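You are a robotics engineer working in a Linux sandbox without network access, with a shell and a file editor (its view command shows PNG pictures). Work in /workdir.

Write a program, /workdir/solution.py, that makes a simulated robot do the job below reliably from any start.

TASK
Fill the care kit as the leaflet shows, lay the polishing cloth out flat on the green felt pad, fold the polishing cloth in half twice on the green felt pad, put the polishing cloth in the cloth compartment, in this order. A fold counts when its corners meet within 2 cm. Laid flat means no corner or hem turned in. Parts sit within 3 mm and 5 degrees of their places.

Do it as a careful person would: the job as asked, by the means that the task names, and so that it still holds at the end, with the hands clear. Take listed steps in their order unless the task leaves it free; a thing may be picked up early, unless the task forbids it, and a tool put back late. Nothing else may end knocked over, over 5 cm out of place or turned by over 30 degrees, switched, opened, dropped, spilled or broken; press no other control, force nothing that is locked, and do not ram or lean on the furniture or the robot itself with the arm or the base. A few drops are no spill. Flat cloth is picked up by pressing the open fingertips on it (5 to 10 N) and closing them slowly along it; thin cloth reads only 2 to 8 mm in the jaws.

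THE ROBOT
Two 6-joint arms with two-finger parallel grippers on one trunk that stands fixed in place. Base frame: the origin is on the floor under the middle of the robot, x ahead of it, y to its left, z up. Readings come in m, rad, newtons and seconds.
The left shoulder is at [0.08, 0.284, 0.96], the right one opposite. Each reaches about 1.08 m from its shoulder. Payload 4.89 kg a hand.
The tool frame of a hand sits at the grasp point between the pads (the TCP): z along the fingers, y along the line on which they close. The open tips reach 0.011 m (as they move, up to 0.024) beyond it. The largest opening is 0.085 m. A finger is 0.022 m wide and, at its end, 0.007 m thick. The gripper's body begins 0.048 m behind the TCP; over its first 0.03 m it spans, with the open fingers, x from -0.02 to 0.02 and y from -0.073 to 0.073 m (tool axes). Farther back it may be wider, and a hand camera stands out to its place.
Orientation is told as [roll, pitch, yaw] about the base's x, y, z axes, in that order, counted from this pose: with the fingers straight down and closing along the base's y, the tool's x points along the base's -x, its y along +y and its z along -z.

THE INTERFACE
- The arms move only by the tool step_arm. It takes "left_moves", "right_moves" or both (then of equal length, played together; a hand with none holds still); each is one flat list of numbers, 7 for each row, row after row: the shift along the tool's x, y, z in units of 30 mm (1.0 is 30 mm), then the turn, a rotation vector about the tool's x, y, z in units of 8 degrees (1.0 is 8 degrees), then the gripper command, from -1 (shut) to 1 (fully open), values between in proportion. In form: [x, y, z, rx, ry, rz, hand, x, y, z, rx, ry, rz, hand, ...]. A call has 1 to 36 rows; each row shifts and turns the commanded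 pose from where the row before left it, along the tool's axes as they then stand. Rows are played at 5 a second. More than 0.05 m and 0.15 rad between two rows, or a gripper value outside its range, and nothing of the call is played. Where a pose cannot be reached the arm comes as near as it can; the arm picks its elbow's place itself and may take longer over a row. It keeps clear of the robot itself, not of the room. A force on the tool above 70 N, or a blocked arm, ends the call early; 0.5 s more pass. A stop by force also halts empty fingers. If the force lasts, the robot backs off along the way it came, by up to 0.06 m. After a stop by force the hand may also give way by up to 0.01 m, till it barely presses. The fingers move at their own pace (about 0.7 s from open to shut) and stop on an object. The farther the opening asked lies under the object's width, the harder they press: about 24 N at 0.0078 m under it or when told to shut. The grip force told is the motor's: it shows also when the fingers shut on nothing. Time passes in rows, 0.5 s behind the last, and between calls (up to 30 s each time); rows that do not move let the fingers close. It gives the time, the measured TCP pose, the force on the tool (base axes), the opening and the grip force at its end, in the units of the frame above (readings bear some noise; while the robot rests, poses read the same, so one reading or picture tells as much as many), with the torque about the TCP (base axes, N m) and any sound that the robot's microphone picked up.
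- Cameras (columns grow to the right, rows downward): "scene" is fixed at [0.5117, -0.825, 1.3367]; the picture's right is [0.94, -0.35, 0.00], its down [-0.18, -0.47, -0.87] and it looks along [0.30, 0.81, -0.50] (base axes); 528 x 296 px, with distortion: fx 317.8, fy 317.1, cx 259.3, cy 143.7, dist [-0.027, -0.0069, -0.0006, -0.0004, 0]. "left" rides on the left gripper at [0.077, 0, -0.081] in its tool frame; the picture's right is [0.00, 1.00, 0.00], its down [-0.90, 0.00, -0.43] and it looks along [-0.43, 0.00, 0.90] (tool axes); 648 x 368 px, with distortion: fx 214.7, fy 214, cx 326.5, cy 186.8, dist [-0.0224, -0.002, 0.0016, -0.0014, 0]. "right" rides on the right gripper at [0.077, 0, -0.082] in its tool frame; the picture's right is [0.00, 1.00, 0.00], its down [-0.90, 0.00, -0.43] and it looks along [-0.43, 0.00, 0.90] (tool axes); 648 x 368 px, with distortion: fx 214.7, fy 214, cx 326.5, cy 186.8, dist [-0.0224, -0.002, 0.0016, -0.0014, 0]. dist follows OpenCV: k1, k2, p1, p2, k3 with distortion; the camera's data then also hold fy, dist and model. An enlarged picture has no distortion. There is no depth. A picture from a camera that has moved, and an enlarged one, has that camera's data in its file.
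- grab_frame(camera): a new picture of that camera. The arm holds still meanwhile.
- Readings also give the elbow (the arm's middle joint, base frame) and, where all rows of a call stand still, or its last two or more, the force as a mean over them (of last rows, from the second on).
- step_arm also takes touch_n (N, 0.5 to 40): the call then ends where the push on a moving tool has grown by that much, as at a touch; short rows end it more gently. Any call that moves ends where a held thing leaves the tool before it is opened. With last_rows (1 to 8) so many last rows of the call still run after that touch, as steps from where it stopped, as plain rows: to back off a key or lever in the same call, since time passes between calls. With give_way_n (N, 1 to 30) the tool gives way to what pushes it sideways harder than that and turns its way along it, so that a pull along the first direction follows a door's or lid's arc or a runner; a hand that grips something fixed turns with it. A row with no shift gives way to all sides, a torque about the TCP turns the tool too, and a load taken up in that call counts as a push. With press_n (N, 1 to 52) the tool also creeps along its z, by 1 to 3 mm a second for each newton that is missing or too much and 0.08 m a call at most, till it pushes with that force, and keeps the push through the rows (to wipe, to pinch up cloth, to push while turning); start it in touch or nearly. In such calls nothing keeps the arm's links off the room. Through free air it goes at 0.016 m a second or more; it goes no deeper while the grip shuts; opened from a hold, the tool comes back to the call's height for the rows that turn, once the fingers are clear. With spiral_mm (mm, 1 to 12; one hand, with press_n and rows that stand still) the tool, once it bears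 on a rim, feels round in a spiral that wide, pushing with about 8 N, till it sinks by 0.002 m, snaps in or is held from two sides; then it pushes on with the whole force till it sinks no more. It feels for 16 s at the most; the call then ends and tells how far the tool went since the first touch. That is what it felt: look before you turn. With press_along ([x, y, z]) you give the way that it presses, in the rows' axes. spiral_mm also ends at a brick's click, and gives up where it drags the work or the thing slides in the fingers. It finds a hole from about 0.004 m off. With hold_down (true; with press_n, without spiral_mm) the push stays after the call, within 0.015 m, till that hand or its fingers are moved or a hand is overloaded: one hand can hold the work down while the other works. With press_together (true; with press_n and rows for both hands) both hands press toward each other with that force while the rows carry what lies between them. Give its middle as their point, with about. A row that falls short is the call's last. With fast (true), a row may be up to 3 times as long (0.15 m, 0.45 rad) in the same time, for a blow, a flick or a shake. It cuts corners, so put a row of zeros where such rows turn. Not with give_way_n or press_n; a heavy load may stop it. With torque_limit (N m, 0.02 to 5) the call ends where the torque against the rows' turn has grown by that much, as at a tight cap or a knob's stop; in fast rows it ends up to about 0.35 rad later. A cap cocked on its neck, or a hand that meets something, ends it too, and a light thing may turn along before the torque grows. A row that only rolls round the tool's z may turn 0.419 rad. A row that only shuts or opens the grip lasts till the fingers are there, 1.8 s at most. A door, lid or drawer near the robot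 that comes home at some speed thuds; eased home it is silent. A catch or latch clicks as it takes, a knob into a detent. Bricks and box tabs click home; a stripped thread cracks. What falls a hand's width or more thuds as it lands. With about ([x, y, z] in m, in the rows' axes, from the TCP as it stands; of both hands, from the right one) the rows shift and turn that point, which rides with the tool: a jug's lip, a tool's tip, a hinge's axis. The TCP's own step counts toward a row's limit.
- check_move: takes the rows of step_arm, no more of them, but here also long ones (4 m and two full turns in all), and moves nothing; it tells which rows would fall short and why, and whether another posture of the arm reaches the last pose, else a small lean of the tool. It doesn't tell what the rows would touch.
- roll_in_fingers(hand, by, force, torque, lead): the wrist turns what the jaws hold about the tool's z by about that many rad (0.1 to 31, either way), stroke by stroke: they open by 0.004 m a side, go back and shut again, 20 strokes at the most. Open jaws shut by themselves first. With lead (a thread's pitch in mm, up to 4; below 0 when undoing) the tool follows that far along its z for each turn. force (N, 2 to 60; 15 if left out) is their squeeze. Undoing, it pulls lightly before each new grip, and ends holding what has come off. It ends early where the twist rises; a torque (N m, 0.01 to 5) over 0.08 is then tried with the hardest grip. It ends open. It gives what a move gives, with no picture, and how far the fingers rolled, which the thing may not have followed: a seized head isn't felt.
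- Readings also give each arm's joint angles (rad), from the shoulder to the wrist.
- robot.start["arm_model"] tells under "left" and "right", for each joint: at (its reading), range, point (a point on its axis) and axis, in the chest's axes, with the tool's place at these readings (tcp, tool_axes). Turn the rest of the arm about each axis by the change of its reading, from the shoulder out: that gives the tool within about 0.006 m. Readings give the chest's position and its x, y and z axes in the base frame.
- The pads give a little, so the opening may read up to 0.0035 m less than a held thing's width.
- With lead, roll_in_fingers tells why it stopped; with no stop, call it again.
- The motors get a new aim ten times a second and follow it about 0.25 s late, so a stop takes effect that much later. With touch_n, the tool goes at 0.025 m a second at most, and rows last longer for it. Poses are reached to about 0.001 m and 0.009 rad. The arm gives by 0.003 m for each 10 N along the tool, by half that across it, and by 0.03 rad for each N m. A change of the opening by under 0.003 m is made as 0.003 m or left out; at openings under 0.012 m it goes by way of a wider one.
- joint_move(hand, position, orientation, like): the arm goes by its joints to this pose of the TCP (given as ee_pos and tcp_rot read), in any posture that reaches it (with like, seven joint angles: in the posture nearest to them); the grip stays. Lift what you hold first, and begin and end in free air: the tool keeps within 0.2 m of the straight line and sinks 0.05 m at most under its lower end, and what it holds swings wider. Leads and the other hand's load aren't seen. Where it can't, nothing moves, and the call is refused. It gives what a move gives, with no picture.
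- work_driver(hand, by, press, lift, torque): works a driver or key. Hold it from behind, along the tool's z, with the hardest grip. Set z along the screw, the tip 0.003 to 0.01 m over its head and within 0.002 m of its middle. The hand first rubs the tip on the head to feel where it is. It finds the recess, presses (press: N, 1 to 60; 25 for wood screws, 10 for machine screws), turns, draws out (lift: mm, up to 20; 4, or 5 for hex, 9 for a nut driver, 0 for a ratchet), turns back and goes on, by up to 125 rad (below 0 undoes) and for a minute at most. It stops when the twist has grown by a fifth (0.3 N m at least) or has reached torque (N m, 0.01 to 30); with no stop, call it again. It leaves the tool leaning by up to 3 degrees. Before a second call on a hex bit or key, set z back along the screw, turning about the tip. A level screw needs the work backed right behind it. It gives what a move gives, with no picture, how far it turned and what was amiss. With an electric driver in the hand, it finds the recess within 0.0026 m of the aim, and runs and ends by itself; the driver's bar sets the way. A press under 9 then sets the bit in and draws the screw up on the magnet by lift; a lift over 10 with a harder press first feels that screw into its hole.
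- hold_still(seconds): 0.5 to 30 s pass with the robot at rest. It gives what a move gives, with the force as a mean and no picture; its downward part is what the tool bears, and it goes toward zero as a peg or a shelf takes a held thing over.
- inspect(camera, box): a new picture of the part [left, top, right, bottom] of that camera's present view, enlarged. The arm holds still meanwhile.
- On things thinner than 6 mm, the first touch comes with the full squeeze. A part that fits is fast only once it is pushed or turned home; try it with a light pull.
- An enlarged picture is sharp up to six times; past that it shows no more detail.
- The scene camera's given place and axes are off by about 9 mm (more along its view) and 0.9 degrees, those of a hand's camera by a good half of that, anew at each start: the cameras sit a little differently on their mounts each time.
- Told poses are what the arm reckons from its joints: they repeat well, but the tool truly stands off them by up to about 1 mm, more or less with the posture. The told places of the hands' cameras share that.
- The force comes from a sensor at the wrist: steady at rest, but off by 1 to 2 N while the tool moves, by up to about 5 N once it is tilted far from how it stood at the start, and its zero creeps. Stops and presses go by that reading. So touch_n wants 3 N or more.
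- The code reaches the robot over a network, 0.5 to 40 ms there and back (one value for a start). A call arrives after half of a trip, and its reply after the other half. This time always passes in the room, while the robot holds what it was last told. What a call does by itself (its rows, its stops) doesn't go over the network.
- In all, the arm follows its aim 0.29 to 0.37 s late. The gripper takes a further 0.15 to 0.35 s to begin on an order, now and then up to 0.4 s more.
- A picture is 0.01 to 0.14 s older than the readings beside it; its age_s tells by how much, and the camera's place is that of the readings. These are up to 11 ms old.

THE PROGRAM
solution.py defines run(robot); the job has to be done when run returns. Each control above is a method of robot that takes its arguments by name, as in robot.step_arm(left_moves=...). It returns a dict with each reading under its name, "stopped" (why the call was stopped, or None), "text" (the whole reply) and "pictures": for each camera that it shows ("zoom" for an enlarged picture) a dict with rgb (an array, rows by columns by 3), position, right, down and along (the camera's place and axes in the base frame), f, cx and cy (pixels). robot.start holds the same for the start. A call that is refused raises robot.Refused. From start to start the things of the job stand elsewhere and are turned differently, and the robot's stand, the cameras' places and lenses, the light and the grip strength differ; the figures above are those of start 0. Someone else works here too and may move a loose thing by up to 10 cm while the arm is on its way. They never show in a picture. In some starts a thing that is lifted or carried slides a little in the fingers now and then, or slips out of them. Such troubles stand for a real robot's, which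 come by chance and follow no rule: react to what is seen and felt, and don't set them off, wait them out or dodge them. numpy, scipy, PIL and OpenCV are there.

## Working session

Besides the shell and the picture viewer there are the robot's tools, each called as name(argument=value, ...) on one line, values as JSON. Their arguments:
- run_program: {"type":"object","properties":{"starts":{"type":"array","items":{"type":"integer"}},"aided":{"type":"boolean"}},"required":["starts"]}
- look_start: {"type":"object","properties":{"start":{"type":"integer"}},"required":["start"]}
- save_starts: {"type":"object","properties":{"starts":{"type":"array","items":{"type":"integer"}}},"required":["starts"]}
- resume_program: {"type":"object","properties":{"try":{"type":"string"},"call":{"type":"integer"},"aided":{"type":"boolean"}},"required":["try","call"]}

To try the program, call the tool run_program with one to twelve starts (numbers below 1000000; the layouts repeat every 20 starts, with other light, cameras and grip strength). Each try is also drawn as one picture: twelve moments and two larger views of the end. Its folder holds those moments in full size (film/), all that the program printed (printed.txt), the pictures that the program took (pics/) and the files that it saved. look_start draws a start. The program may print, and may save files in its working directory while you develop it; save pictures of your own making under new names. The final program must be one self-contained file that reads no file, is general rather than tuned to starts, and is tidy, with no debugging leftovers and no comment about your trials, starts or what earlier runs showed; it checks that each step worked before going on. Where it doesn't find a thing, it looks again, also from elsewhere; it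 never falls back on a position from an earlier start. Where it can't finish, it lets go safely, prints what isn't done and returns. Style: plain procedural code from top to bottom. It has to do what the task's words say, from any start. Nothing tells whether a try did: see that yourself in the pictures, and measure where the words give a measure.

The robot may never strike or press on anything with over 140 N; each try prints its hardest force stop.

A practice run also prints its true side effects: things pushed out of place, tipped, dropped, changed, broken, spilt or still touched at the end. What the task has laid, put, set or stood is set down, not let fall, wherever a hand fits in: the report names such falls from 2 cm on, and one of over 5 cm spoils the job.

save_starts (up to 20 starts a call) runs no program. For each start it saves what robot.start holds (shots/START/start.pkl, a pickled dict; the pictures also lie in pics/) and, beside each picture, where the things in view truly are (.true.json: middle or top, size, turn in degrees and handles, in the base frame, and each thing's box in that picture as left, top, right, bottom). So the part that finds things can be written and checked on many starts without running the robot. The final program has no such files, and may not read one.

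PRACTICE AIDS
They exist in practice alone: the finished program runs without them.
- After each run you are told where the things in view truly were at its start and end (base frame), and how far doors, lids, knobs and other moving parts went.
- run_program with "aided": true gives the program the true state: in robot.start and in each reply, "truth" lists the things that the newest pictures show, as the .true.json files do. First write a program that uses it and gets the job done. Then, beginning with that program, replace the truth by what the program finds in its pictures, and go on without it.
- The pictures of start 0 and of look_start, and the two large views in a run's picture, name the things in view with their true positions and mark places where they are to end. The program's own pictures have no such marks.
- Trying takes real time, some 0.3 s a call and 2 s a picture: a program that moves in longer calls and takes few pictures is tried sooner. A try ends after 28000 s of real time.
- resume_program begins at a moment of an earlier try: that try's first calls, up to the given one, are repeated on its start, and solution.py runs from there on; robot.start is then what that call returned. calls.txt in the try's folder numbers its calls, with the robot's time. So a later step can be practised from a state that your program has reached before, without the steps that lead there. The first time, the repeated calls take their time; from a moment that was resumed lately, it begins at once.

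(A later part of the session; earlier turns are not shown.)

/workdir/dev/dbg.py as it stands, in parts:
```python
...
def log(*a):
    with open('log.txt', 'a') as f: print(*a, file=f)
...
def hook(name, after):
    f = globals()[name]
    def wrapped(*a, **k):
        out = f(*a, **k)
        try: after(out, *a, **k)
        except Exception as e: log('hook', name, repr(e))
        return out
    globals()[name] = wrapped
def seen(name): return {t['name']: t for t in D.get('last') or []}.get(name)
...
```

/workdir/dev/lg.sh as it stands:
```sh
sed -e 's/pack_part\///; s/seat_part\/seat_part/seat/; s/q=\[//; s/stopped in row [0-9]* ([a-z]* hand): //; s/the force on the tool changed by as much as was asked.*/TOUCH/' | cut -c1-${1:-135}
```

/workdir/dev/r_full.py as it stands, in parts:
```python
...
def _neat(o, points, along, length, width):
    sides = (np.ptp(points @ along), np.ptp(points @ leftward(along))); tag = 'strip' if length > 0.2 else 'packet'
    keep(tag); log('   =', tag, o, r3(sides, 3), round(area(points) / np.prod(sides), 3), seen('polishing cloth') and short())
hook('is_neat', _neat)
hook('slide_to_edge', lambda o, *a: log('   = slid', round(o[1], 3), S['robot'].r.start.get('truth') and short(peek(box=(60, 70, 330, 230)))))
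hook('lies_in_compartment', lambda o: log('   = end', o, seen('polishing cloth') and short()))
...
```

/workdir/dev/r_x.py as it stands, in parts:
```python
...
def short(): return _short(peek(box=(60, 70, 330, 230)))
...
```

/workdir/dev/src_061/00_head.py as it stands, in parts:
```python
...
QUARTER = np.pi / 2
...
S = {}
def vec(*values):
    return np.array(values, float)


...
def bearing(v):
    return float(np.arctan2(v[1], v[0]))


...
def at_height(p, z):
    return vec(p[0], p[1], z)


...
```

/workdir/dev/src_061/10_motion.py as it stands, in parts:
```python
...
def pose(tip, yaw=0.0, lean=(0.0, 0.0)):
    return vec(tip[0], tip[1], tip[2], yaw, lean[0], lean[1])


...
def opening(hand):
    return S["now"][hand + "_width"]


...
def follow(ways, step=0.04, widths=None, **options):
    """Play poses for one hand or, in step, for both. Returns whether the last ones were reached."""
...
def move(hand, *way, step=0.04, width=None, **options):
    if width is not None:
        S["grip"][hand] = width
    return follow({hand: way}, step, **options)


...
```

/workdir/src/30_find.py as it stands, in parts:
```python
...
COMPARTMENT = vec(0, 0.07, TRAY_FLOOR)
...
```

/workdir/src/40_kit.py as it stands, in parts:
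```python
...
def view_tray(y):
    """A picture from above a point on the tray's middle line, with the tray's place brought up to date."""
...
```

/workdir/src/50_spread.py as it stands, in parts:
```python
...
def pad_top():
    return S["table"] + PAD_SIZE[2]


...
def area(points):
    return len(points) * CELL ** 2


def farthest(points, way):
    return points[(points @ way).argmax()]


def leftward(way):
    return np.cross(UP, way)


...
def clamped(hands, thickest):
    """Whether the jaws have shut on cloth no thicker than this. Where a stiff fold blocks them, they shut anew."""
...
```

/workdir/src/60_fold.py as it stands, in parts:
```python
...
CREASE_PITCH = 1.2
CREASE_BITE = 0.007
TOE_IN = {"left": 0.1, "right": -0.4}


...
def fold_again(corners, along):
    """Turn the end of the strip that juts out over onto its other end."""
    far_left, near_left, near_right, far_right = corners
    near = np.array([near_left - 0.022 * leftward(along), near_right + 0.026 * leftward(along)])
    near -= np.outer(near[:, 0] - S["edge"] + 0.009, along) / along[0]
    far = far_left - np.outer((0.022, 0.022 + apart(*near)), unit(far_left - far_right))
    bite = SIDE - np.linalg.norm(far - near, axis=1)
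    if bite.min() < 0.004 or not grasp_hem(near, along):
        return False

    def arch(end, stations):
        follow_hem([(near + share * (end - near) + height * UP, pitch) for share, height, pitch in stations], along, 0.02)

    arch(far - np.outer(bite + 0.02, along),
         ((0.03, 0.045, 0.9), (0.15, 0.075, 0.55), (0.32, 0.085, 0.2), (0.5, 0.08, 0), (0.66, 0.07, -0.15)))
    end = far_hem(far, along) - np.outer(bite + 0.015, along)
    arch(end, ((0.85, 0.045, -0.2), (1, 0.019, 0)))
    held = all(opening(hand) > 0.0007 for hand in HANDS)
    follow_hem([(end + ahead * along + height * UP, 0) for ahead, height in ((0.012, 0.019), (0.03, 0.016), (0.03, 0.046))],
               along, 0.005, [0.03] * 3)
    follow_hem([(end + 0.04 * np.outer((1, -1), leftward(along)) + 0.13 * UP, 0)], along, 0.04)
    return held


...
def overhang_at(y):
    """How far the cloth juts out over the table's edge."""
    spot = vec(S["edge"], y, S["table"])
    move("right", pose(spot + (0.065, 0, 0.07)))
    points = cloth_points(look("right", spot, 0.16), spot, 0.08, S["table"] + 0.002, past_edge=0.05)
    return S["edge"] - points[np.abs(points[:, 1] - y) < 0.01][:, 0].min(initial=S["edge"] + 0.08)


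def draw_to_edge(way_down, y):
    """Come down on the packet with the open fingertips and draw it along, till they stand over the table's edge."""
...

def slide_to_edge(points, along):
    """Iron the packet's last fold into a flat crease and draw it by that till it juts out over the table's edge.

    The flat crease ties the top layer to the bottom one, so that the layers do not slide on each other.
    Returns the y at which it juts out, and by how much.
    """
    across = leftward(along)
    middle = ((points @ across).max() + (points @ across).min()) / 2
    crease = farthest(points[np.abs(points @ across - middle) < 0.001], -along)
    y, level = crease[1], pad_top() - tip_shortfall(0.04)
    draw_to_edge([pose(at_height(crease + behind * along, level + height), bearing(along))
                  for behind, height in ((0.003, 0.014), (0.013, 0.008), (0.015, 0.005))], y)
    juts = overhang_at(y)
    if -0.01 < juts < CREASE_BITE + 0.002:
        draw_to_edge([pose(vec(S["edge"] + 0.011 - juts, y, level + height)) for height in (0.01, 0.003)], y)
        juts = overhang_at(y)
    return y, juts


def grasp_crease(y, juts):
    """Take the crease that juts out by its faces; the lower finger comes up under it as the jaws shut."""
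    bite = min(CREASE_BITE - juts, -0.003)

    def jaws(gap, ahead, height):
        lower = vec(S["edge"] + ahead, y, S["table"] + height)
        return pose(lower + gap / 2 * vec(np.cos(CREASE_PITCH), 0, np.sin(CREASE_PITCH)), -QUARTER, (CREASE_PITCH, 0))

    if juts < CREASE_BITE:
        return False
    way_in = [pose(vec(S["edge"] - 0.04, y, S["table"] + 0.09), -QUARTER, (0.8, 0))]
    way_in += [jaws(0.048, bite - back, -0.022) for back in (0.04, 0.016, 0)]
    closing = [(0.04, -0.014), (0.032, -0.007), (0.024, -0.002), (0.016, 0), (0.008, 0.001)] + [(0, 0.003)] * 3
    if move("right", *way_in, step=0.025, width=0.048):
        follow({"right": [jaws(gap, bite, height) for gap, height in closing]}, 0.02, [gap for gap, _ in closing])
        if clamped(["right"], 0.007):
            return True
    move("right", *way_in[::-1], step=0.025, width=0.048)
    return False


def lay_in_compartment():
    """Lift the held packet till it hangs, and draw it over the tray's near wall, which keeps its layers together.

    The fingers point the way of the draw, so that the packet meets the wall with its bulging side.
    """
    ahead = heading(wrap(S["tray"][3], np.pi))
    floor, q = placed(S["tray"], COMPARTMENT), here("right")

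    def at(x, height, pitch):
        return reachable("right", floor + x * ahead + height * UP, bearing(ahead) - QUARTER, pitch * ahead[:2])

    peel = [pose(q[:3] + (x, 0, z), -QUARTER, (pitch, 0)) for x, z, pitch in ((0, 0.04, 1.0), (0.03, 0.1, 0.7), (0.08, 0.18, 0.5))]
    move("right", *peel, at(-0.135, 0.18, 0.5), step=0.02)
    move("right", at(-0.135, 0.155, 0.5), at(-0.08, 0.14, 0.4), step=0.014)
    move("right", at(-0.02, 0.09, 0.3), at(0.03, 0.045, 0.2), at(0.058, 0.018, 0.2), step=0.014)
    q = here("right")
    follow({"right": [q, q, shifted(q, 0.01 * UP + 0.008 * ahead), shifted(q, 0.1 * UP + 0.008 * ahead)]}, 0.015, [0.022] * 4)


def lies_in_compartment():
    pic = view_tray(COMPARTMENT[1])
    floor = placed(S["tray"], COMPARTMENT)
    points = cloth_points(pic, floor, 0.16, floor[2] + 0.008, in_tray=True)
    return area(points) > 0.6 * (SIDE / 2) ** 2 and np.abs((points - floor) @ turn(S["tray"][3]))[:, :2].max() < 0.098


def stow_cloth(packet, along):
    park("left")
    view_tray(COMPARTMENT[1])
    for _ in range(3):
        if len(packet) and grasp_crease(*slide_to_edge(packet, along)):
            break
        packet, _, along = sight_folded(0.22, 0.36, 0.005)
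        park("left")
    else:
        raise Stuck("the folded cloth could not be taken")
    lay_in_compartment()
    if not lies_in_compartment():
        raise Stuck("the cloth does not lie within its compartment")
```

View /workdir/v/a.png

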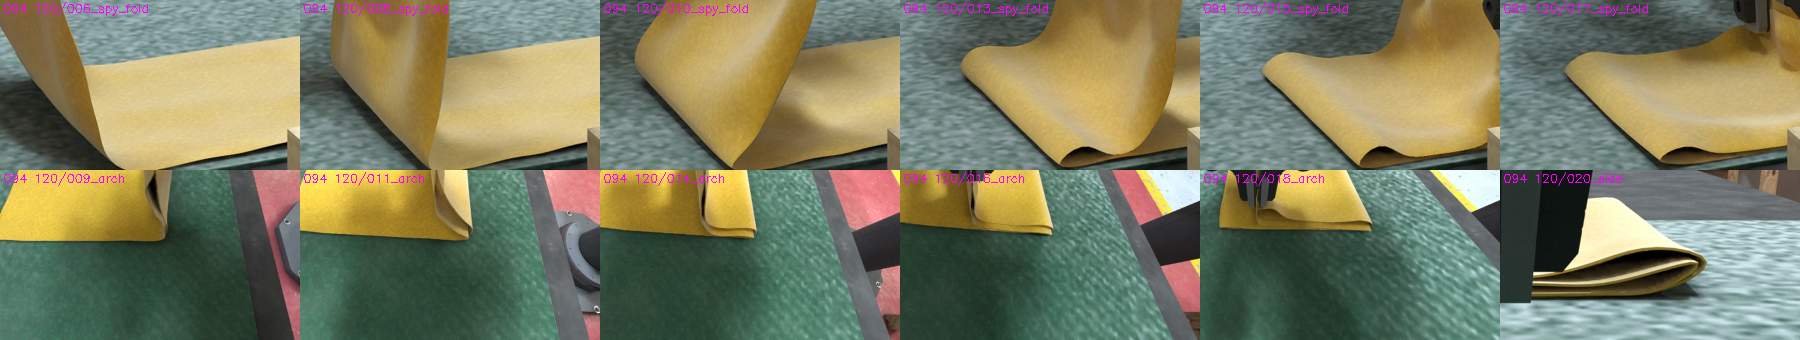

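```bash
cd /workdir; python3 - <<'E'
p='/workdir/src/60_fold.py'; s=open(p).read()
s=s.replace("((0.03, 0.045, 0.9), (0.15, 0.075, 0.55), (0.32, 0.085, 0.2), (0.5, 0.08, 0), (0.66, 0.07, -0.15))","((0.03, 0.045, 0.9), (0.15, 0.08, 0.55), (0.32, 0.104, 0.2), (0.52, 0.115, 0), (0.68, 0.107, -0.15))")
s=s.replace("arch(end, ((0.85, 0.045, -0.2), (1, 0.019, 0)))","arch(end, ((0.8, 0.085, -0.2), (0.9, 0.054, -0.2), (1, 0.019, 0)))")
s=s.replace('''    """Turn the end of the strip that juts out over onto its other end."""''','''    """Turn the end of the strip that juts out over onto its other end.

    The arch is just taut enough for the fold to reach the strip's middle before it closes to a crease.
    """''')
old=s[s.index('def slide_to_edge'):s.index('def lay_in_compartment')]
new='''def slide_to_edge(points, along):
    """Press the packet's last fold flat and draw it by that till it juts out over the table's edge. Returns its y.

    The flat crease ties the top layer to the bottom one, so that the layers do not slide on each other.
    """
    across = leftward(along)
    middle = ((points @ across).max() + (points @ across).min()) / 2
    crease = farthest(points[np.abs(points @ across - middle) < 0.001], -along)
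    draw_to_edge([pose(at_height(crease + behind * along, pad_top() + height), bearing(along))
                  for behind, height in ((0.003, 0.0123), (0.013, 0.0063), (0.015, 0.0033))], crease[1])
    return crease[1]


def grasp_crease(y, juts):
    """Take the crease that juts out by its faces; the lower finger comes up under it as the jaws shut.

    Jaws that find only the outer layer draw it farther out and take a deeper bite.
    """
    def jaws(gap, ahead, height):
        lower = vec(S["edge"] + ahead, y, S["table"] + height)
        return pose(lower + gap / 2 * vec(np.cos(CREASE_PITCH), 0, np.sin(CREASE_PITCH)), -QUARTER, (CREASE_PITCH, 0))

    def work_jaws(stages, ahead):
        follow({"right": [jaws(gap, ahead, height) for gap, height in stages]}, 0.02, [gap for gap, _ in stages])

    bite = min(CREASE_BITE - juts, -0.003)
    way_in = [pose(vec(S["edge"] - 0.04, y, S["table"] + 0.09), -QUARTER, (0.8, 0))]
    way_in += [jaws(0.048, bite - back, -0.022) for back in (0.04, 0.016, 0)]
    closing = [(0.048, -0.022), (0.04, -0.014), (0.032, -0.007), (0.024, -0.002), (0.016, 0), (0.008, 0.001)]
    if move("right", *way_in, step=0.025, width=0.048):
        for deep in (False, True):
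            work_jaws(closing[1:] + [(0, 0.003)] * 3, bite)
            if not clamped(["right"], 0.007):
                break
            if deep or opening("right") > FOUR_LAYERS:
                return True
            move("right", jaws(0, bite - 0.015, 0.003), step=0.005)
            work_jaws(closing[::-1], bite - 0.015)
            move("right", way_in[-1])
    move("right", *way_in[::-1], step=0.025, width=0.048)
    return False


def take_packet(points, along):
    """Bring the packet to the table's edge and take it by its crease. Returns whether the right hand has it."""
    y = slide_to_edge(points, along)
    for _ in range(4):
        juts = overhang_at(y)
        if juts > CREASE_BITE + 0.002:
            if grasp_crease(y, juts):
                return True
        elif juts > -0.03:
            draw_to_edge([pose(vec(S["edge"] + 0.011 - juts, y, pad_top() + height)) for height in (0.0083, 0.0013)], y)
        else:
            break
    return False


'''
s=s.replace(old,new).replace("CREASE_BITE = 0.007\n","CREASE_BITE = 0.007\nFOUR_LAYERS = 0.0026\n").replace("if len(packet) and grasp_crease(*slide_to_edge(packet, along)):","if len(packet) and take_packet(packet, along):").replace('''    view_tray(COMPARTMENT[1])
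    for _ in range(3):''','''    view_tray(COMPARTMENT[1])
    for _ in range(2):''')
open(p,'w').write(s)
p='/workdir/dev/r_full.py'; s=open(p).read()
s=s.replace("hook('slide_to_edge', lambda o, *a: log('   = slid', round(o[1], 3),","hook('overhang_at', lambda o, *a: log('   = slid', round(o, 3),")
s=s.replace("round(area(points) / np.prod(sides), 3), seen('polishing cloth') and short())","round(area(points) / np.prod(sides), 3), seen('polishing cloth') and (seen('polishing cloth')['top_z'], short()))")
open(p,'w').write(s)
E
for s in 121 130 134; do echo == $s; grep -n -B3 -A2 "left the tool\|! held" runs/085_start$s/log.txt | grep -v "tray\|fit \|plan" | dev/lg.sh 130 | cut -c1-150; done; grep -B12 -A12 "! held" runs/085_start134/log.txt | grep "carry_part" | dev/lg.sh 150 | head
```

```text
== 121
49-#37 t=57.8 pick_part r 0.7417, -0.076, 0.7788, 0.038, -0.0049, -0.0022] F=[0.3, -0.7, 1.1] w=0.0703  
50-#38 t=59.5 pick_part r 0.7419, -0.0756, 0.7554, 0.039, 0.0018, 0.0041] F=[-0.3, 0.6, 0.1] w=0.0703  
51-#39 t=61.7 pick_part/set_grip r 0.742, -0.0756, 0.7557, 0.039, 0.0018, 0.0041] F=[-0.1, 0.2, 0.3] w=0.05  
52:#40 t=63.2 carry_part r 0.7421, -0.0747, 0.8033, 0.039, 0.0018, 0.0041] F=[-0.5, -0.2, -0.6] w=0.0389 the held thing left the t
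53-#41 t=65.1 set_grip r 0.7422, -0.0747, 0.8035, 0.039, 0.0018, 0.0041] F=[0.0, -0.2, -0.7] w=0.0548  
54-#42 t=66.1 find_and_pack/rise r 0.7424, -0.075, 0.8573, 0.037, 0.0009, 0.004] F=[0.1, 0.1, -1.3] w=0.0548  
--
99-#75 t=115.5 pick_part r 0.7343, -0.3161, 0.8415, -0.002, -0.004, -0.004] F=[-0.1, 0.7, -0.4] w=0.0548  
100-#76 t=118.7 pick_part r 0.7346, -0.3163, 0.7773, -0.002, 0.003, 0.002] F=[0.1, 0.3, -0.8] w=0.0544  
101-#77 t=121.0 pick_part/set_grip r 0.7345, -0.3162, 0.7774, -0.002, 0.003, 0.002] F=[0.6, 0.1, -0.7] w=0.034  
102:#78 t=122.3 carry_part r 0.7346, -0.316, 0.8209, -0.002, 0.005, 0.002] F=[-0.7, -0.3, -1.3] w=0.0215 the held thing left the t
103-#79 t=123.9 set_grip r 0.7346, -0.316, 0.8209, -0.002, 0.005, 0.002] F=[-0.6, 0.0, -0.8] w=0.0389  
104-#80 t=124.9 find_and_pack/rise r 0.7344, -0.3163, 0.8577, -0.002, 0.005, 0.002] F=[0.7, 0.3, -0.6] w=0.0389  
== 130
68-#52 t=78.0 pick_part r 0.685, -0.5509, 0.7794, -0.005, 0.0, 0.003] F=[0.0, 0.0, 0.2] w=0.048  
69-#53 t=79.7 pick_part/set_grip r 0.6849, -0.551, 0.7798, -0.005, 0.0, 0.002] F=[0.1, 0.0, 0.6] w=0.0285  
70-#54 t=81.0 carry_part r 0.6847, -0.5506, 0.8217, -0.005, 0.0, 0.003] F=[0.4, 0.1, 0.0] w=0.0285  
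71:#55 t=82.7 carry_part r 0.8276, -0.4627, 0.8219, 0.002, -0.002, -0.003] F=[0.0, 0.0, 0.6] w=0.0 the held thing left the tool; t
72-#56 t=84.4 set_grip r 0.8279, -0.4622, 0.8218, 0.002, 0.0, -0.003] F=[-0.4, 0.4, 0.2] w=0.0326  
73-#57 t=85.2 find_and_pack/rise r 0.8278, -0.4622, 0.8573, 0.002, 0.0, -0.003] F=[-0.4, 0.7, -0.2] w=0.0326  
--
107-#83 PIC 022_pack_part right
109-   held oil bottle [-0.8, -0.6, -6.2] -123.0
110:   ! held oil bottle [-0.8, -0.6, -6.2]
111-#84 t=122.9 seat_part/lower_onto r 0.866, -0.4017, 0.8095, 0.009, 0.0, -0.003] F=[-0.1, -0.2, -0.8] w=0.0333  
112-#85 t=125.3 seat_part/lower_onto r 0.8662, -0.4016, 0.7913, 0.009, 0.0, -0.002] F=[0.2, -0.1, 0.4] w=0.0333 TOUCH
== 134
```

```bash
cd /workdir; wc -l src/*.py; cat src/00_head.py src/10_motion.py
```

```text
   47 src/00_head.py
  152 src/10_motion.py
  279 src/20_vision.py
  222 src/30_find.py
  104 src/35_survey.py
  267 src/40_kit.py
  222 src/50_spread.py
  327 src/60_fold.py
   34 src/70_run.py
 1654 total
"""Fill the care kit, lay the polishing cloth flat, fold it twice and put it in its compartment."""
import cv2
import numpy as np
from scipy import ndimage
from scipy.spatial import ConvexHull
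from scipy.spatial.transform import Rotation

HANDS = ("left", "right")
UP = np.array([0.0, 0.0, 1.0])
QUARTER = np.pi / 2

# What the robot knows at the moment: last readings, grip commands, camera corrections, things found.
S = {}


def vec(*values):
    return np.array(values, float)


def unit(v):
    return v / (np.linalg.norm(v) + 1e-12)


def heading(angle):
    return vec(np.cos(angle), np.sin(angle), 0)


def bearing(v):
    return float(np.arctan2(v[1], v[0]))


def wrap(angle, period=2 * np.pi):
    return (angle + period / 2) % period - period / 2


def turn(angle):
    return Rotation.from_rotvec([0, 0, angle]).as_matrix()


def at_height(p, z):
    return vec(p[0], p[1], z)


def apart(a, b):
    return float(np.hypot(a[0] - b[0], a[1] - b[1]))


# ---------------------------------------------------------------- moving the arms
#
# A pose is [x, y, z, yaw, lean x, lean y]: the place of the shut fingertips, the turn of the hand
# about its fingers, and the way in which the fingers are tipped from straight down (rad).

FINGERS_DOWN = np.diag([-1.0, 1.0, -1.0])
TIP = 0.023
WIDEST = 0.085
LONGEST_STRETCH = 0.80


def pose(tip, yaw=0.0, lean=(0.0, 0.0)):
    return vec(tip[0], tip[1], tip[2], yaw, lean[0], lean[1])


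def shifted(q, by):
    return q + np.r_[by, 0, 0, 0]


def tool_axes(q):
    return Rotation.from_rotvec([q[5], -q[4], 0]).as_matrix() @ turn(q[3]) @ FINGERS_DOWN


def tip_shortfall(width):
    """How far open fingertips stay behind the place of shut ones."""
    return 0.013 * (width / WIDEST) ** 2.7


def finger_boxes(width):
    """One finger and its half of the gripper's body, as boxes in the tool's axes, from the shut tip."""
    end, half = -tip_shortfall(width), width / 2
    return [((-0.011, half, end - 0.012), (0.011, half + 0.008, end)),
            ((-0.011, half, end - 0.039), (0.011, half + 0.013, end - 0.012)),
            ((-0.014, half, end - 0.057), (0.014, half + 0.027, end - 0.036)),
            ((-0.020, 0.4 * half + 0.003, -0.087), (0.020, 0.5 * half + 0.053, end - 0.058)),
            ((-0.020, 0.0, -0.100), (0.020, 0.047, -0.071))]


def pose_of(tip, axes):
    lean = unit(axes[:2, 2]) * np.arccos(np.clip(-axes[2, 2], -1, 1))
    return pose(tip, bearing((tool_axes(pose(tip, 0, lean)) @ FINGERS_DOWN).T @ -axes[:, 0]), lean)


def here(hand):
    axes = Rotation.from_euler("xyz", S["now"][hand + "_tcp_rot"]).as_matrix() @ FINGERS_DOWN
    q = pose_of(vec(*S["now"][hand + "_ee_pos"]) + TIP * axes[:, 2], axes)
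    outward = arm_plane(hand, q[:3] - 0.265 * axes[:, 2])
    q[3] = outward + wrap(q[3] - outward)
    return q


def opening(hand):
    return S["now"][hand + "_width"]


def arm_plane(hand, wrist):
    """Bearing of the plane in which the arm bends when its wrist is at this point."""
    out = wrist - S["base"][hand]
    side = 0.134 if hand == "left" else -0.134
    return bearing(out) + np.arcsin(np.clip(side / np.hypot(out[0], out[1]), -1, 1))


def stretch(hand, q):
    """Distance that upper arm and forearm have to span for a pose."""
    along = tool_axes(q)[:, 2]
    wrist = q[:3] - 0.265 * along
    across = heading(arm_plane(hand, wrist) + QUARTER)
    span = wrist - 0.1 * unit(np.cross(along, across)) - S["base"][hand]
    return np.linalg.norm(span - across * (span @ across))


def reachable(hand, tip, yaw=0.0, lean=(0.0, 0.0)):
    """The pose, with the fingers tipped outward no more than the arm's reach demands."""
    outward = unit((tip - S["base"][hand])[:2])
    for extra in np.arange(0, 1.0, 0.02):
        q = pose(tip, yaw, np.add(lean, extra * outward))
        if stretch(hand, q) < LONGEST_STRETCH:
            break
    return q


def rows_between(a, b, count, width):
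    rows = []
    points = [a + (b - a) * k / count for k in range(count + 1)]
    for p, q in zip(points, points[1:]):
        was, will = tool_axes(p), tool_axes(q)
        shift = was.T @ (q[:3] - TIP * will[:, 2] - p[:3] + TIP * was[:, 2])
        spin = Rotation.from_matrix(was.T @ will).as_rotvec()
        grip = np.clip(2 * width / WIDEST - 1, -1, 1)
        rows.append([float(v) for v in (*shift / 0.03, *spin / np.radians(8), grip)])
    return rows


def follow(ways, step=0.04, widths=None, **options):
    """Play poses for one hand or, in step, for both. Returns whether the last ones were reached."""
    rows = {hand: [] for hand in ways}
    last = {hand: here(hand) for hand in ways}
    for k in range(len(next(iter(ways.values())))):
        count = 1
        for hand, way in ways.items():
            change = way[k] - last[hand]
            turning = abs(change[3]) + np.linalg.norm(change[4:])
            count = max(count, np.ceil(np.linalg.norm(change[:3]) / step), np.ceil(turning / 0.14))
        for hand, way in ways.items():
            if widths is not None:
                S["grip"][hand] = widths[k]
            rows[hand] += rows_between(last[hand], way[k], int(count), S["grip"][hand])
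            last[hand] = way[k]
    for first in range(0, len(next(iter(rows.values()))), 36):
        moves = {hand + "_moves": sum(rows[hand][first:first + 36], []) for hand in ways}
        S["now"] = S["robot"].step_arm(**moves, **options)
        if S["now"]["stopped"] or "reach" in S["now"]["text"] or "would meet" in S["now"]["text"]:
            break
    return not S["now"]["stopped"] and all(
        np.linalg.norm(here(hand)[:3] - last[hand][:3]) < 0.012 for hand in ways)


def move(hand, *way, step=0.04, width=None, **options):
    if width is not None:
        S["grip"][hand] = width
    return follow({hand: way}, step, **options)


def settle(hand, q):
    """Take out what the arm still lags behind a pose."""
    if np.linalg.norm(here(hand)[:3] - q[:3]) > 0.0014:
        move(hand, q)


def set_grip(hands, width):
    follow({hand: [here(hand)] * 2 for hand in hands}, widths=[width] * 2)


def touched():
    return "as was asked" in (S["now"]["stopped"] or "")


def begin(robot):
    start = robot.start
    chest = vec(*start["chest position"])
    S.clear()
    S.update(robot=robot, now=start, grey={}, mount={}, grip={}, base={}, camera={})
    for hand in HANDS:
        S["mount"][hand] = np.zeros(6)
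        S["grip"][hand] = opening(hand)
        S["base"][hand] = chest + start["arm_model"][hand]["point"][0]
        q, pic = here(hand), start["pictures"][hand]
        view = np.column_stack([pic["right"], pic["down"], pic["along"]])
        lens = {key: pic[key] for key in ("f", "fy", "cx", "cy", "dist") if key in pic}
        S["camera"][hand] = (tool_axes(q).T @ (pic["position"] - q[:3]), tool_axes(q).T @ view, lens, pic["rgb"].shape)
```

```bash
cd /workdir; cat src/35_survey.py src/40_kit.py
```

```text
# ---------------------------------------------------------------- getting to know the bench

TOUCH_GAP = 0.0016


class Stuck(Exception):
    """The job cannot go on."""


def view_pose(hand, place, x, y, z, yaw=0.0, lean=0.0):
    return reachable(hand, placed(place, vec(x, y, z)), place[3] + yaw, lean * heading(place[3])[:2])


def look_down(hand, spot, height, size):
    """An enlarged picture of a place from straight above it, with the fingers shut."""
    move(hand, reachable(hand, vec(spot[0] + 0.1 * (0.3 - height), spot[1], S["table"] + height)), step=0.048, width=0)
    return look(hand, spot, size)


def park(hand):
    """Take a hand up and off to its own side."""
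    q = here(hand)
    high = max(q[2], S["table"] + 0.2)
    side = S["pad"][1] + (0.36 if hand == "left" else -0.5)
    move(hand, reachable(hand, at_height(q, high), q[3]), pose(vec(S["edge"], side, S["table"] + 0.25)), step=0.048)


def sight_pad():
    pic = prepared(S["robot"].start["pictures"]["left"], "left", here("left"), opening("left"))
    for y, lean in ((0.2, (0, 0)), (0.3, (0.3, -0.3)), (0.4, (0.3, 0.3))):
        pad = find_pad(pic, 0.75)
        if pad is not None:
            return pad
        move("left", pose(vec(0.65, y, 1.1), 0, lean), width=0)
        S["grey"].clear()
        pic = look("left")
    raise Stuck("the felt pad was not found")


def feel_table():
    """The table's height, from a touch on the pad."""
    spot = placed(S["pad"], vec(-0.06, 0.05, 0))
    move("left", pose(spot + 0.04 * UP), step=0.048)
    move("left", pose(spot - 0.05 * UP), step=0.005, touch_n=3)
    if not touched():
        raise Stuck("the felt pad is not where it was seen")
    return here("left")[2] - PAD_SIZE[2] - TOUCH_GAP


def sight_tray(near, hidden=lambda: []):
    """The tray's place, seen from above a point or else from both sides of it."""
    for aside in (0.0, -0.15, 0.15):
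        move("right", view_pose("right", vec(*near[:2], S["table"], 0), -0.15, aside, 0.24, 0, -0.1), step=0.048)
        tray = find_tray(without([look("right")], hidden()), near, 0.25)
        if tray is not None:
            return tray
    raise Stuck("the tray was not found")


def overview(aside=0.0):
    """Three pictures of the table's front part, from which the loose parts are placed."""
    pics = []
    tray = vec(*S["tray"][:3], 0)
    for y in sorted((0.08, -0.08, -0.24), key=lambda y: abs(tray[1] + y - here("right")[1])):
        q = view_pose("right", tray, -0.15 + abs(aside), y + aside, 0.22, 3 * aside, -0.2)
        move("right", q, step=0.048, width=0)
        pics.append(look("right"))
    if S["end"] is None:
        start = vec(S["edge"] + 0.12, tray[1] - 0.18, S["table"])
        end = table_ends(pics, start, vec(0, -1, 0), np.linspace(-0.1, 0.1, 21), 90)
        S["end"] = start[1] - (end or 0.4)
    spot_parts(pics, tray[:3] + (-0.08, -0.05, 0), 0.45)


def survey():
    """Find the pad, the table and the tray, and with them how the hand cameras truly sit."""
    S.update(packed=[], loose={}, tray=None, end=None)
    S["pad"] = sight_pad()
    move("left", view_pose("left", S["pad"], -0.06, 0, 0.24), step=0.048, width=0)
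    S["grey"].clear()
    pics = {"left": [look("left")], "right": []}
    again = find_pad(pics["left"][0], S["pad"][2])
    S["pad"] = S["pad"] if again is None else again
    S["pad"][2] = S["table"] = feel_table()
    move("left", shifted(here("left"), 0.1 * UP), step=0.048)
    S["grip"]["right"] = 0
    S["tray"] = sight_tray(S["pad"][:3] + (0.05, -0.4, 0))
    for left, right in (((-0.04, 0.02, 0.22, 1.4), (-0.03, -0.10, 0.13, 1.4)),
                        ((-0.08, 0.10, 0.12, 0, 0.5), (-0.06, -0.08, 0.24, 0, 0.45)),
                        ((-0.04, 0.00, 0.22, -1.5), (-0.03, -0.13, 0.13, -1.4))):
        follow({"left": [view_pose("left", S["pad"], *left)], "right": [view_pose("right", S["tray"], *right)]}, 0.048)
        for hand in HANDS:
            pics[hand].append(look(hand))
    S["pad"] = fit_edges(pics["left"], S["pad"], pad_model, (0.02, 0.008, 0.004), calibrate=True)[0]
    S["tray"] = fit_edges(pics["right"], S["tray"], tray_model, (0.016, 0.008, 0.004, 0.003), calibrate=True)[0]
    rim = placed(S["pad"], vec(-PAD_SIZE[0] / 2, 0, 0))
    corrected = [aimed(pic, S["mount"]["left"]) for pic in pics["left"]]
    margin = table_ends(corrected, rim, vec(-1, 0, 0), np.linspace(-0.15, 0.15, 31), 10)
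    if margin is None:
        raise Stuck("the table's front edge was not found")
    S["edge"] = rim[0] - margin
    park("left")


# ---------------------------------------------------------------- filling the kit

CAMERA_BOX = ((0.02, 0.0, -0.14), (0.10, 0.035, -0.09))
HOVER = 0.118
POCKET_DEPTH = TRAY_PLATE - TRAY_FLOOR

# Where a pocket is felt for, in steps along the pads (the way in which a part can slide) and across them.
PROBE_STEP = 0.0015
PROBES = ((0, 0), (1, 0), (-1, 0), (0, 1), (0, -1), (1, 1), (-1, -1), (1, -1), (-1, 1),
          (2, 0), (-2, 0), (0, 2), (0, -2), (3, 0), (-3, 0), (4, 0), (-4, 0))


def tray_rims():
    """Points on the tops of the tray's walls and of its divider."""
    rims = [rectangle_edges((0, 0), np.subtract(TRAY_SIZE[:2], 2 * inset), z, 0.004, 0)[0]
            for inset in (0, TRAY_WALL) for z in (TRAY_SIZE[2], TRAY_SIZE[2] - 0.006)]
    divider = [(x, y, TRAY_SIZE[2]) for x in np.arange(-0.096, 0.097, 0.004) for y in (-0.031, -0.025)]
    return placed(S["tray"], np.concatenate(rims + [divider]))


def obstacles(but=None):
    return np.concatenate([tray_rims()] + packed_shapes(0) + loose_shapes(but, 0))


def clearance(q, width, points, more=()):
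    """The least gap between these points and the hand."""
    local = (points[np.linalg.norm(points[:, :2] - q[:2], axis=1) < 0.13] - q[:3]) @ tool_axes(q)
    local[:, 1] = np.abs(local[:, 1])
    gap = 0.05
    for low, high in (*finger_boxes(width), CAMERA_BOX, *more):
        out = np.maximum(low - local, local - high)
        gap = (np.linalg.norm(np.maximum(out, 0), axis=1) + np.minimum(out.max(1), 0)).min(initial=gap)
    return gap


def grasp_pose(name, place, grasp):
    """The hand's pose on a part that stands at a place. It leans only in the plane of the pads."""
    yaw = place[3] + grasp["turn"]
    height = PARTS[name]["hold"] + 0.011 * abs(np.sin(grasp["lean"])) - tip_shortfall(grasp["width"])
    return pose(place[:3] + grasp["along"] * heading(yaw) + height * UP, yaw, grasp["lean"] * heading(yaw)[:2])


def within_reach(q):
    outward = arm_plane("right", q[:3])
    return abs(q[3] - outward) < 2.9 and all(stretch("right", shifted(q, z * UP)) < LONGEST_STRETCH for z in (0, 0.1))


def plan_grasp(name, goal):
    """The grasp, and the turns of the part at both ends, that leave the fingers the most room."""
    part, place, near = PARTS[name], S["loose"][name], obstacles(but=name)
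    if np.size(part["size"]) == 1:
        kinds = [dict(turn=0.0, along=0.0, width=part["width"])]
        starts, ends = np.radians(range(-130, 131, 10)), goal[3] + np.radians(range(-100, 101, 5))
    else:
        kinds = [dict(turn=0.0, along=a, width=part["size"][1]) for a in (0, -0.012, 0.012, -0.022, 0.022)]
        kinds += [dict(turn=QUARTER, along=0.0, width=part["size"][0])]
        starts, ends = wrap(place[3], np.pi) + np.pi * vec(-1, 0, 1), goal[3] + np.pi * vec(-1, 0)
    options = []
    for kind in kinds:
        for end in ends:
            for lean in np.arange(0, 0.45, 0.03) * np.sign(np.cos(end + kind["turn"] - arm_plane("right", goal[:3]))):
                grasp = dict(kind, lean=lean, end=end - goal[3])
                q = grasp_pose(name, vec(*goal[:3], end), grasp)
                if within_reach(q) and abs(q[3]) < 2:
                    room = clearance(q, kind["width"] + 0.005, near)
                    worth = min(room, 0.004) - 0.0004 * abs(q[3]) - 0.004 * abs(lean) - 0.05 * abs(kind["along"])
                    options.append((worth - 0.003 * (kind["width"] > 0.07), room, grasp))
                    break
    best = None
    for worth, room, grasp in sorted(options, key=lambda option: -option[0])[:8]:
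        for start in starts:
            for spare in (0.02, 0.012):
                trial = dict(grasp, start=start, open=min(grasp["width"] + spare, WIDEST))
                q = grasp_pose(name, vec(*place[:3], start), trial)
                if within_reach(q):
                    gap = clearance(q, trial["open"], near)
                    total = worth + min(gap, 0.008) + 0.1 * spare - 0.0005 * abs(start - goal[3] - grasp["end"])
                    if best is None or total > best[0]:
                        best = (total, dict(trial, room=min(room, gap)))


def start_place(name, grasp):
    place = S["loose"][name]
    is_round = np.size(PARTS[name]["size"]) == 1
    return vec(*place[:3], grasp["start"] + (0 if is_round else wrap(place[3] - grasp["start"], np.pi)))


def rise(hand, z):
    q = here(hand)
    if q[2] < z - 0.005:
        move(hand, shifted(q, (z - q[2]) * UP))


def pick_part(name, goal):
    """Take hold of a part. Returns the grasp, or None if the part was not where it had been seen."""
    grasp = plan_grasp(name, goal)
    for _ in range(3):
        if grasp is None:
            return None
        seen = S["loose"][name]
        q = grasp_pose(name, start_place(name, grasp), grasp)
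        move("right", shifted(q, (S["table"] + HOVER - q[2]) * UP), step=0.048, width=grasp["open"])
        pic = look("right", seen[:3] + 0.03 * UP, 0.24)
        if not parts_unmoved(pic):
            return None
        S["loose"][name], met = fit_part(without([pic], loose_shapes(but=name))[0], name, S["loose"][name])
        if met < 0.55:
            return None
        q = grasp_pose(name, start_place(name, grasp), grasp)
        if apart(seen, S["loose"][name]) < 0.012 and \
                clearance(q, grasp["open"], obstacles(but=name)) > min(grasp["room"], 0.004) - 0.002:
            break
        grasp = plan_grasp(name, goal)
    else:
        return None
    clear = shifted(q, (height_of(name) - PARTS[name]["hold"] + 0.012) * UP)
    move("right", clear)
    move("right", q, step=0.005, touch_n=5)
    if S["now"]["stopped"]:
        return None
    settle("right", q)
    set_grip(["right"], 0)
    if not holds_part(grasp):
        set_grip(["right"], grasp["open"])
        return None
    return grasp


def held_place(name, grasp):
    """Where the part in the right hand is, going by the hand's pose."""
    q = here("right")
    yaw = q[3] - grasp["turn"]
    return vec(*(q[:3] - grasp_pose(name, vec(0, 0, 0, yaw), grasp)[:3]), yaw)


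def holds_part(grasp):
    return abs(opening("right") - grasp["width"] + 0.001) < 0.004


def seat_pose(name, grasp):
    return grasp_pose(name, pocket_place(name) + (0, 0, 0, grasp["end"]), grasp)


def carry_part(name, grasp, q):
    """Bring the held part over a pose, no higher than what stands on the way demands."""
    part, start, near = PARTS[name], here("right"), obstacles(but=name)
    half = np.max(part["size"]) / 2 + abs(grasp["along"])
    load = ((-half, 0, -0.03), (half, half, part["hold"] + half * abs(grasp["lean"])))
    for z in grasp_pose(name, vec(0, 0, S["table"], 0), grasp)[2] + np.arange(0.042, 0.12, 0.006):
        a, b = shifted(start, max(z - start[2], 0) * UP), shifted(q, (z - q[2]) * UP)
        if min(clearance(a + (b - a) * k, grasp["width"], near, [load]) for k in np.linspace(0.1, 0.9, 25)) > 0.006:
            break
    return move("right", a, step=0.02) and move("right", b, step=0.03) and holds_part(grasp)


def track_tray(pic, hidden=()):
    """Follow the tray, which lies loose, in a picture. False if it is no longer close to its place."""
    masked = without([pic], packed_shapes() + loose_shapes() + list(hidden))
    place, met = fit_edges(masked, S["tray"], tray_model, (0.008, 0.004, 0.002))
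    if met > 0.6:
        S["tray"] = place
    return met > 0.6


def lower_onto(q, above):
    """Go straight down on a pose till the hand or its load touches. Returns how far short of it that is."""
    start = shifted(q, above * UP)
    move("right", start, step=0.02)
    settle("right", start)
    move("right", shifted(q, -0.003 * UP), step=0.003, touch_n=4)
    return here("right")[2] - q[2]


def seat_part(name, grasp, probes):
    """Lower the held part into its pocket; where it lands on the rim, try again close by."""
    seat, short = seat_pose(name, grasp), POCKET_DEPTH + 0.004
    for along, across in probes:
        short = lower_onto(shifted(seat, PROBE_STEP * turn(seat[3]) @ vec(along, across, 0)), short + 0.005)
        if 0.003 < short < 0.8 * POCKET_DEPTH:
            move("right", shifted(here("right"), -(short + 0.002) * UP), step=0.003, touch_n=9)
        if not holds_part(grasp):
            return False
        if here("right")[2] - seat[2] < 0.6 * POCKET_DEPTH:
            return True
        move("right", shifted(here("right"), 0.005 * UP))
    return False


def pack_part(name):
    """Take a part to its pocket. If it will not go in, it is set down again where it stood."""
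    grasp = pick_part(name, pocket_place(name))
    if grasp is None:
        return False
    back = here("right")
    del S["loose"][name]

    def in_hand():
        return [part_points(name, held_place(name, grasp), 0.006)]

    for probes in (PROBES[:5], PROBES[:9], PROBES):
        if not carry_part(name, grasp, seat_pose(name, grasp)):
            break
        if not track_tray(look("right", pocket_place(name)[:3], 0.26), in_hand()):
            S["tray"] = sight_tray(S["tray"][:3], in_hand)
        elif seat_part(name, grasp, probes):
            S["packed"].append(name)
            break
    if name not in S["packed"] and holds_part(grasp) and carry_part(name, grasp, back):
        lower_onto(back, 0.02)
    set_grip(["right"], grasp["width"] + 0.005)
    return name in S["packed"]


def view_tray(y):
    """A picture from above a point on the tray's middle line, with the tray's place brought up to date."""
    for _ in range(2):
        pic = look_down("right", placed(S["tray"], vec(0, y, TRAY_PLATE)), 0.19, 0.34)
        if track_tray(pic):
            break
        S["tray"] = sight_tray(S["tray"][:3])
    return pic


def in_pocket(pic, name):
    place = pocket_place(name)
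    hiding = [part_points(other, pocket_place(other), 0.002) for other in S["packed"]
              if other != name and height_of(other) > height_of(name) - 0.005]
    tone = "black on pine" if PARTS[name]["tone"] == "black" else None
    return match_part(without([pic], hiding), name, place, 0.008, 0.001, place[2], tone)[0] > 0.16


def empty_pockets():
    """The parts that are not in their pockets, seen from up to three sides."""
    missing = list(PARTS)
    for y in (-0.1, -0.05, -0.15):
        if missing:
            pic = view_tray(y)
            missing = [name for name in missing if not in_pocket(pic, name)]
    return missing


def find_and_pack(name):
    for attempt, aside in enumerate((0, 0, 0.06, -0.06, 0)):
        if attempt or name not in S["loose"]:
            S["tray"] = sight_tray(S["tray"][:3])
            overview(aside)
        done = name in S["loose"] and pack_part(name)
        rise("right", S["table"] + HOVER)
        if done:
            return
    raise Stuck(f"the {name} could not be packed")


def fill_kit():
    overview()
    missing = list(PARTS)
    for _ in range(2):
        for name in missing:
            find_and_pack(name)
        missing = empty_pockets()
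        if not missing:
            return
        S["packed"] = [name for name in PARTS if name not in missing]
    raise Stuck(f"the {missing[0]} does not stay in its pocket")
```

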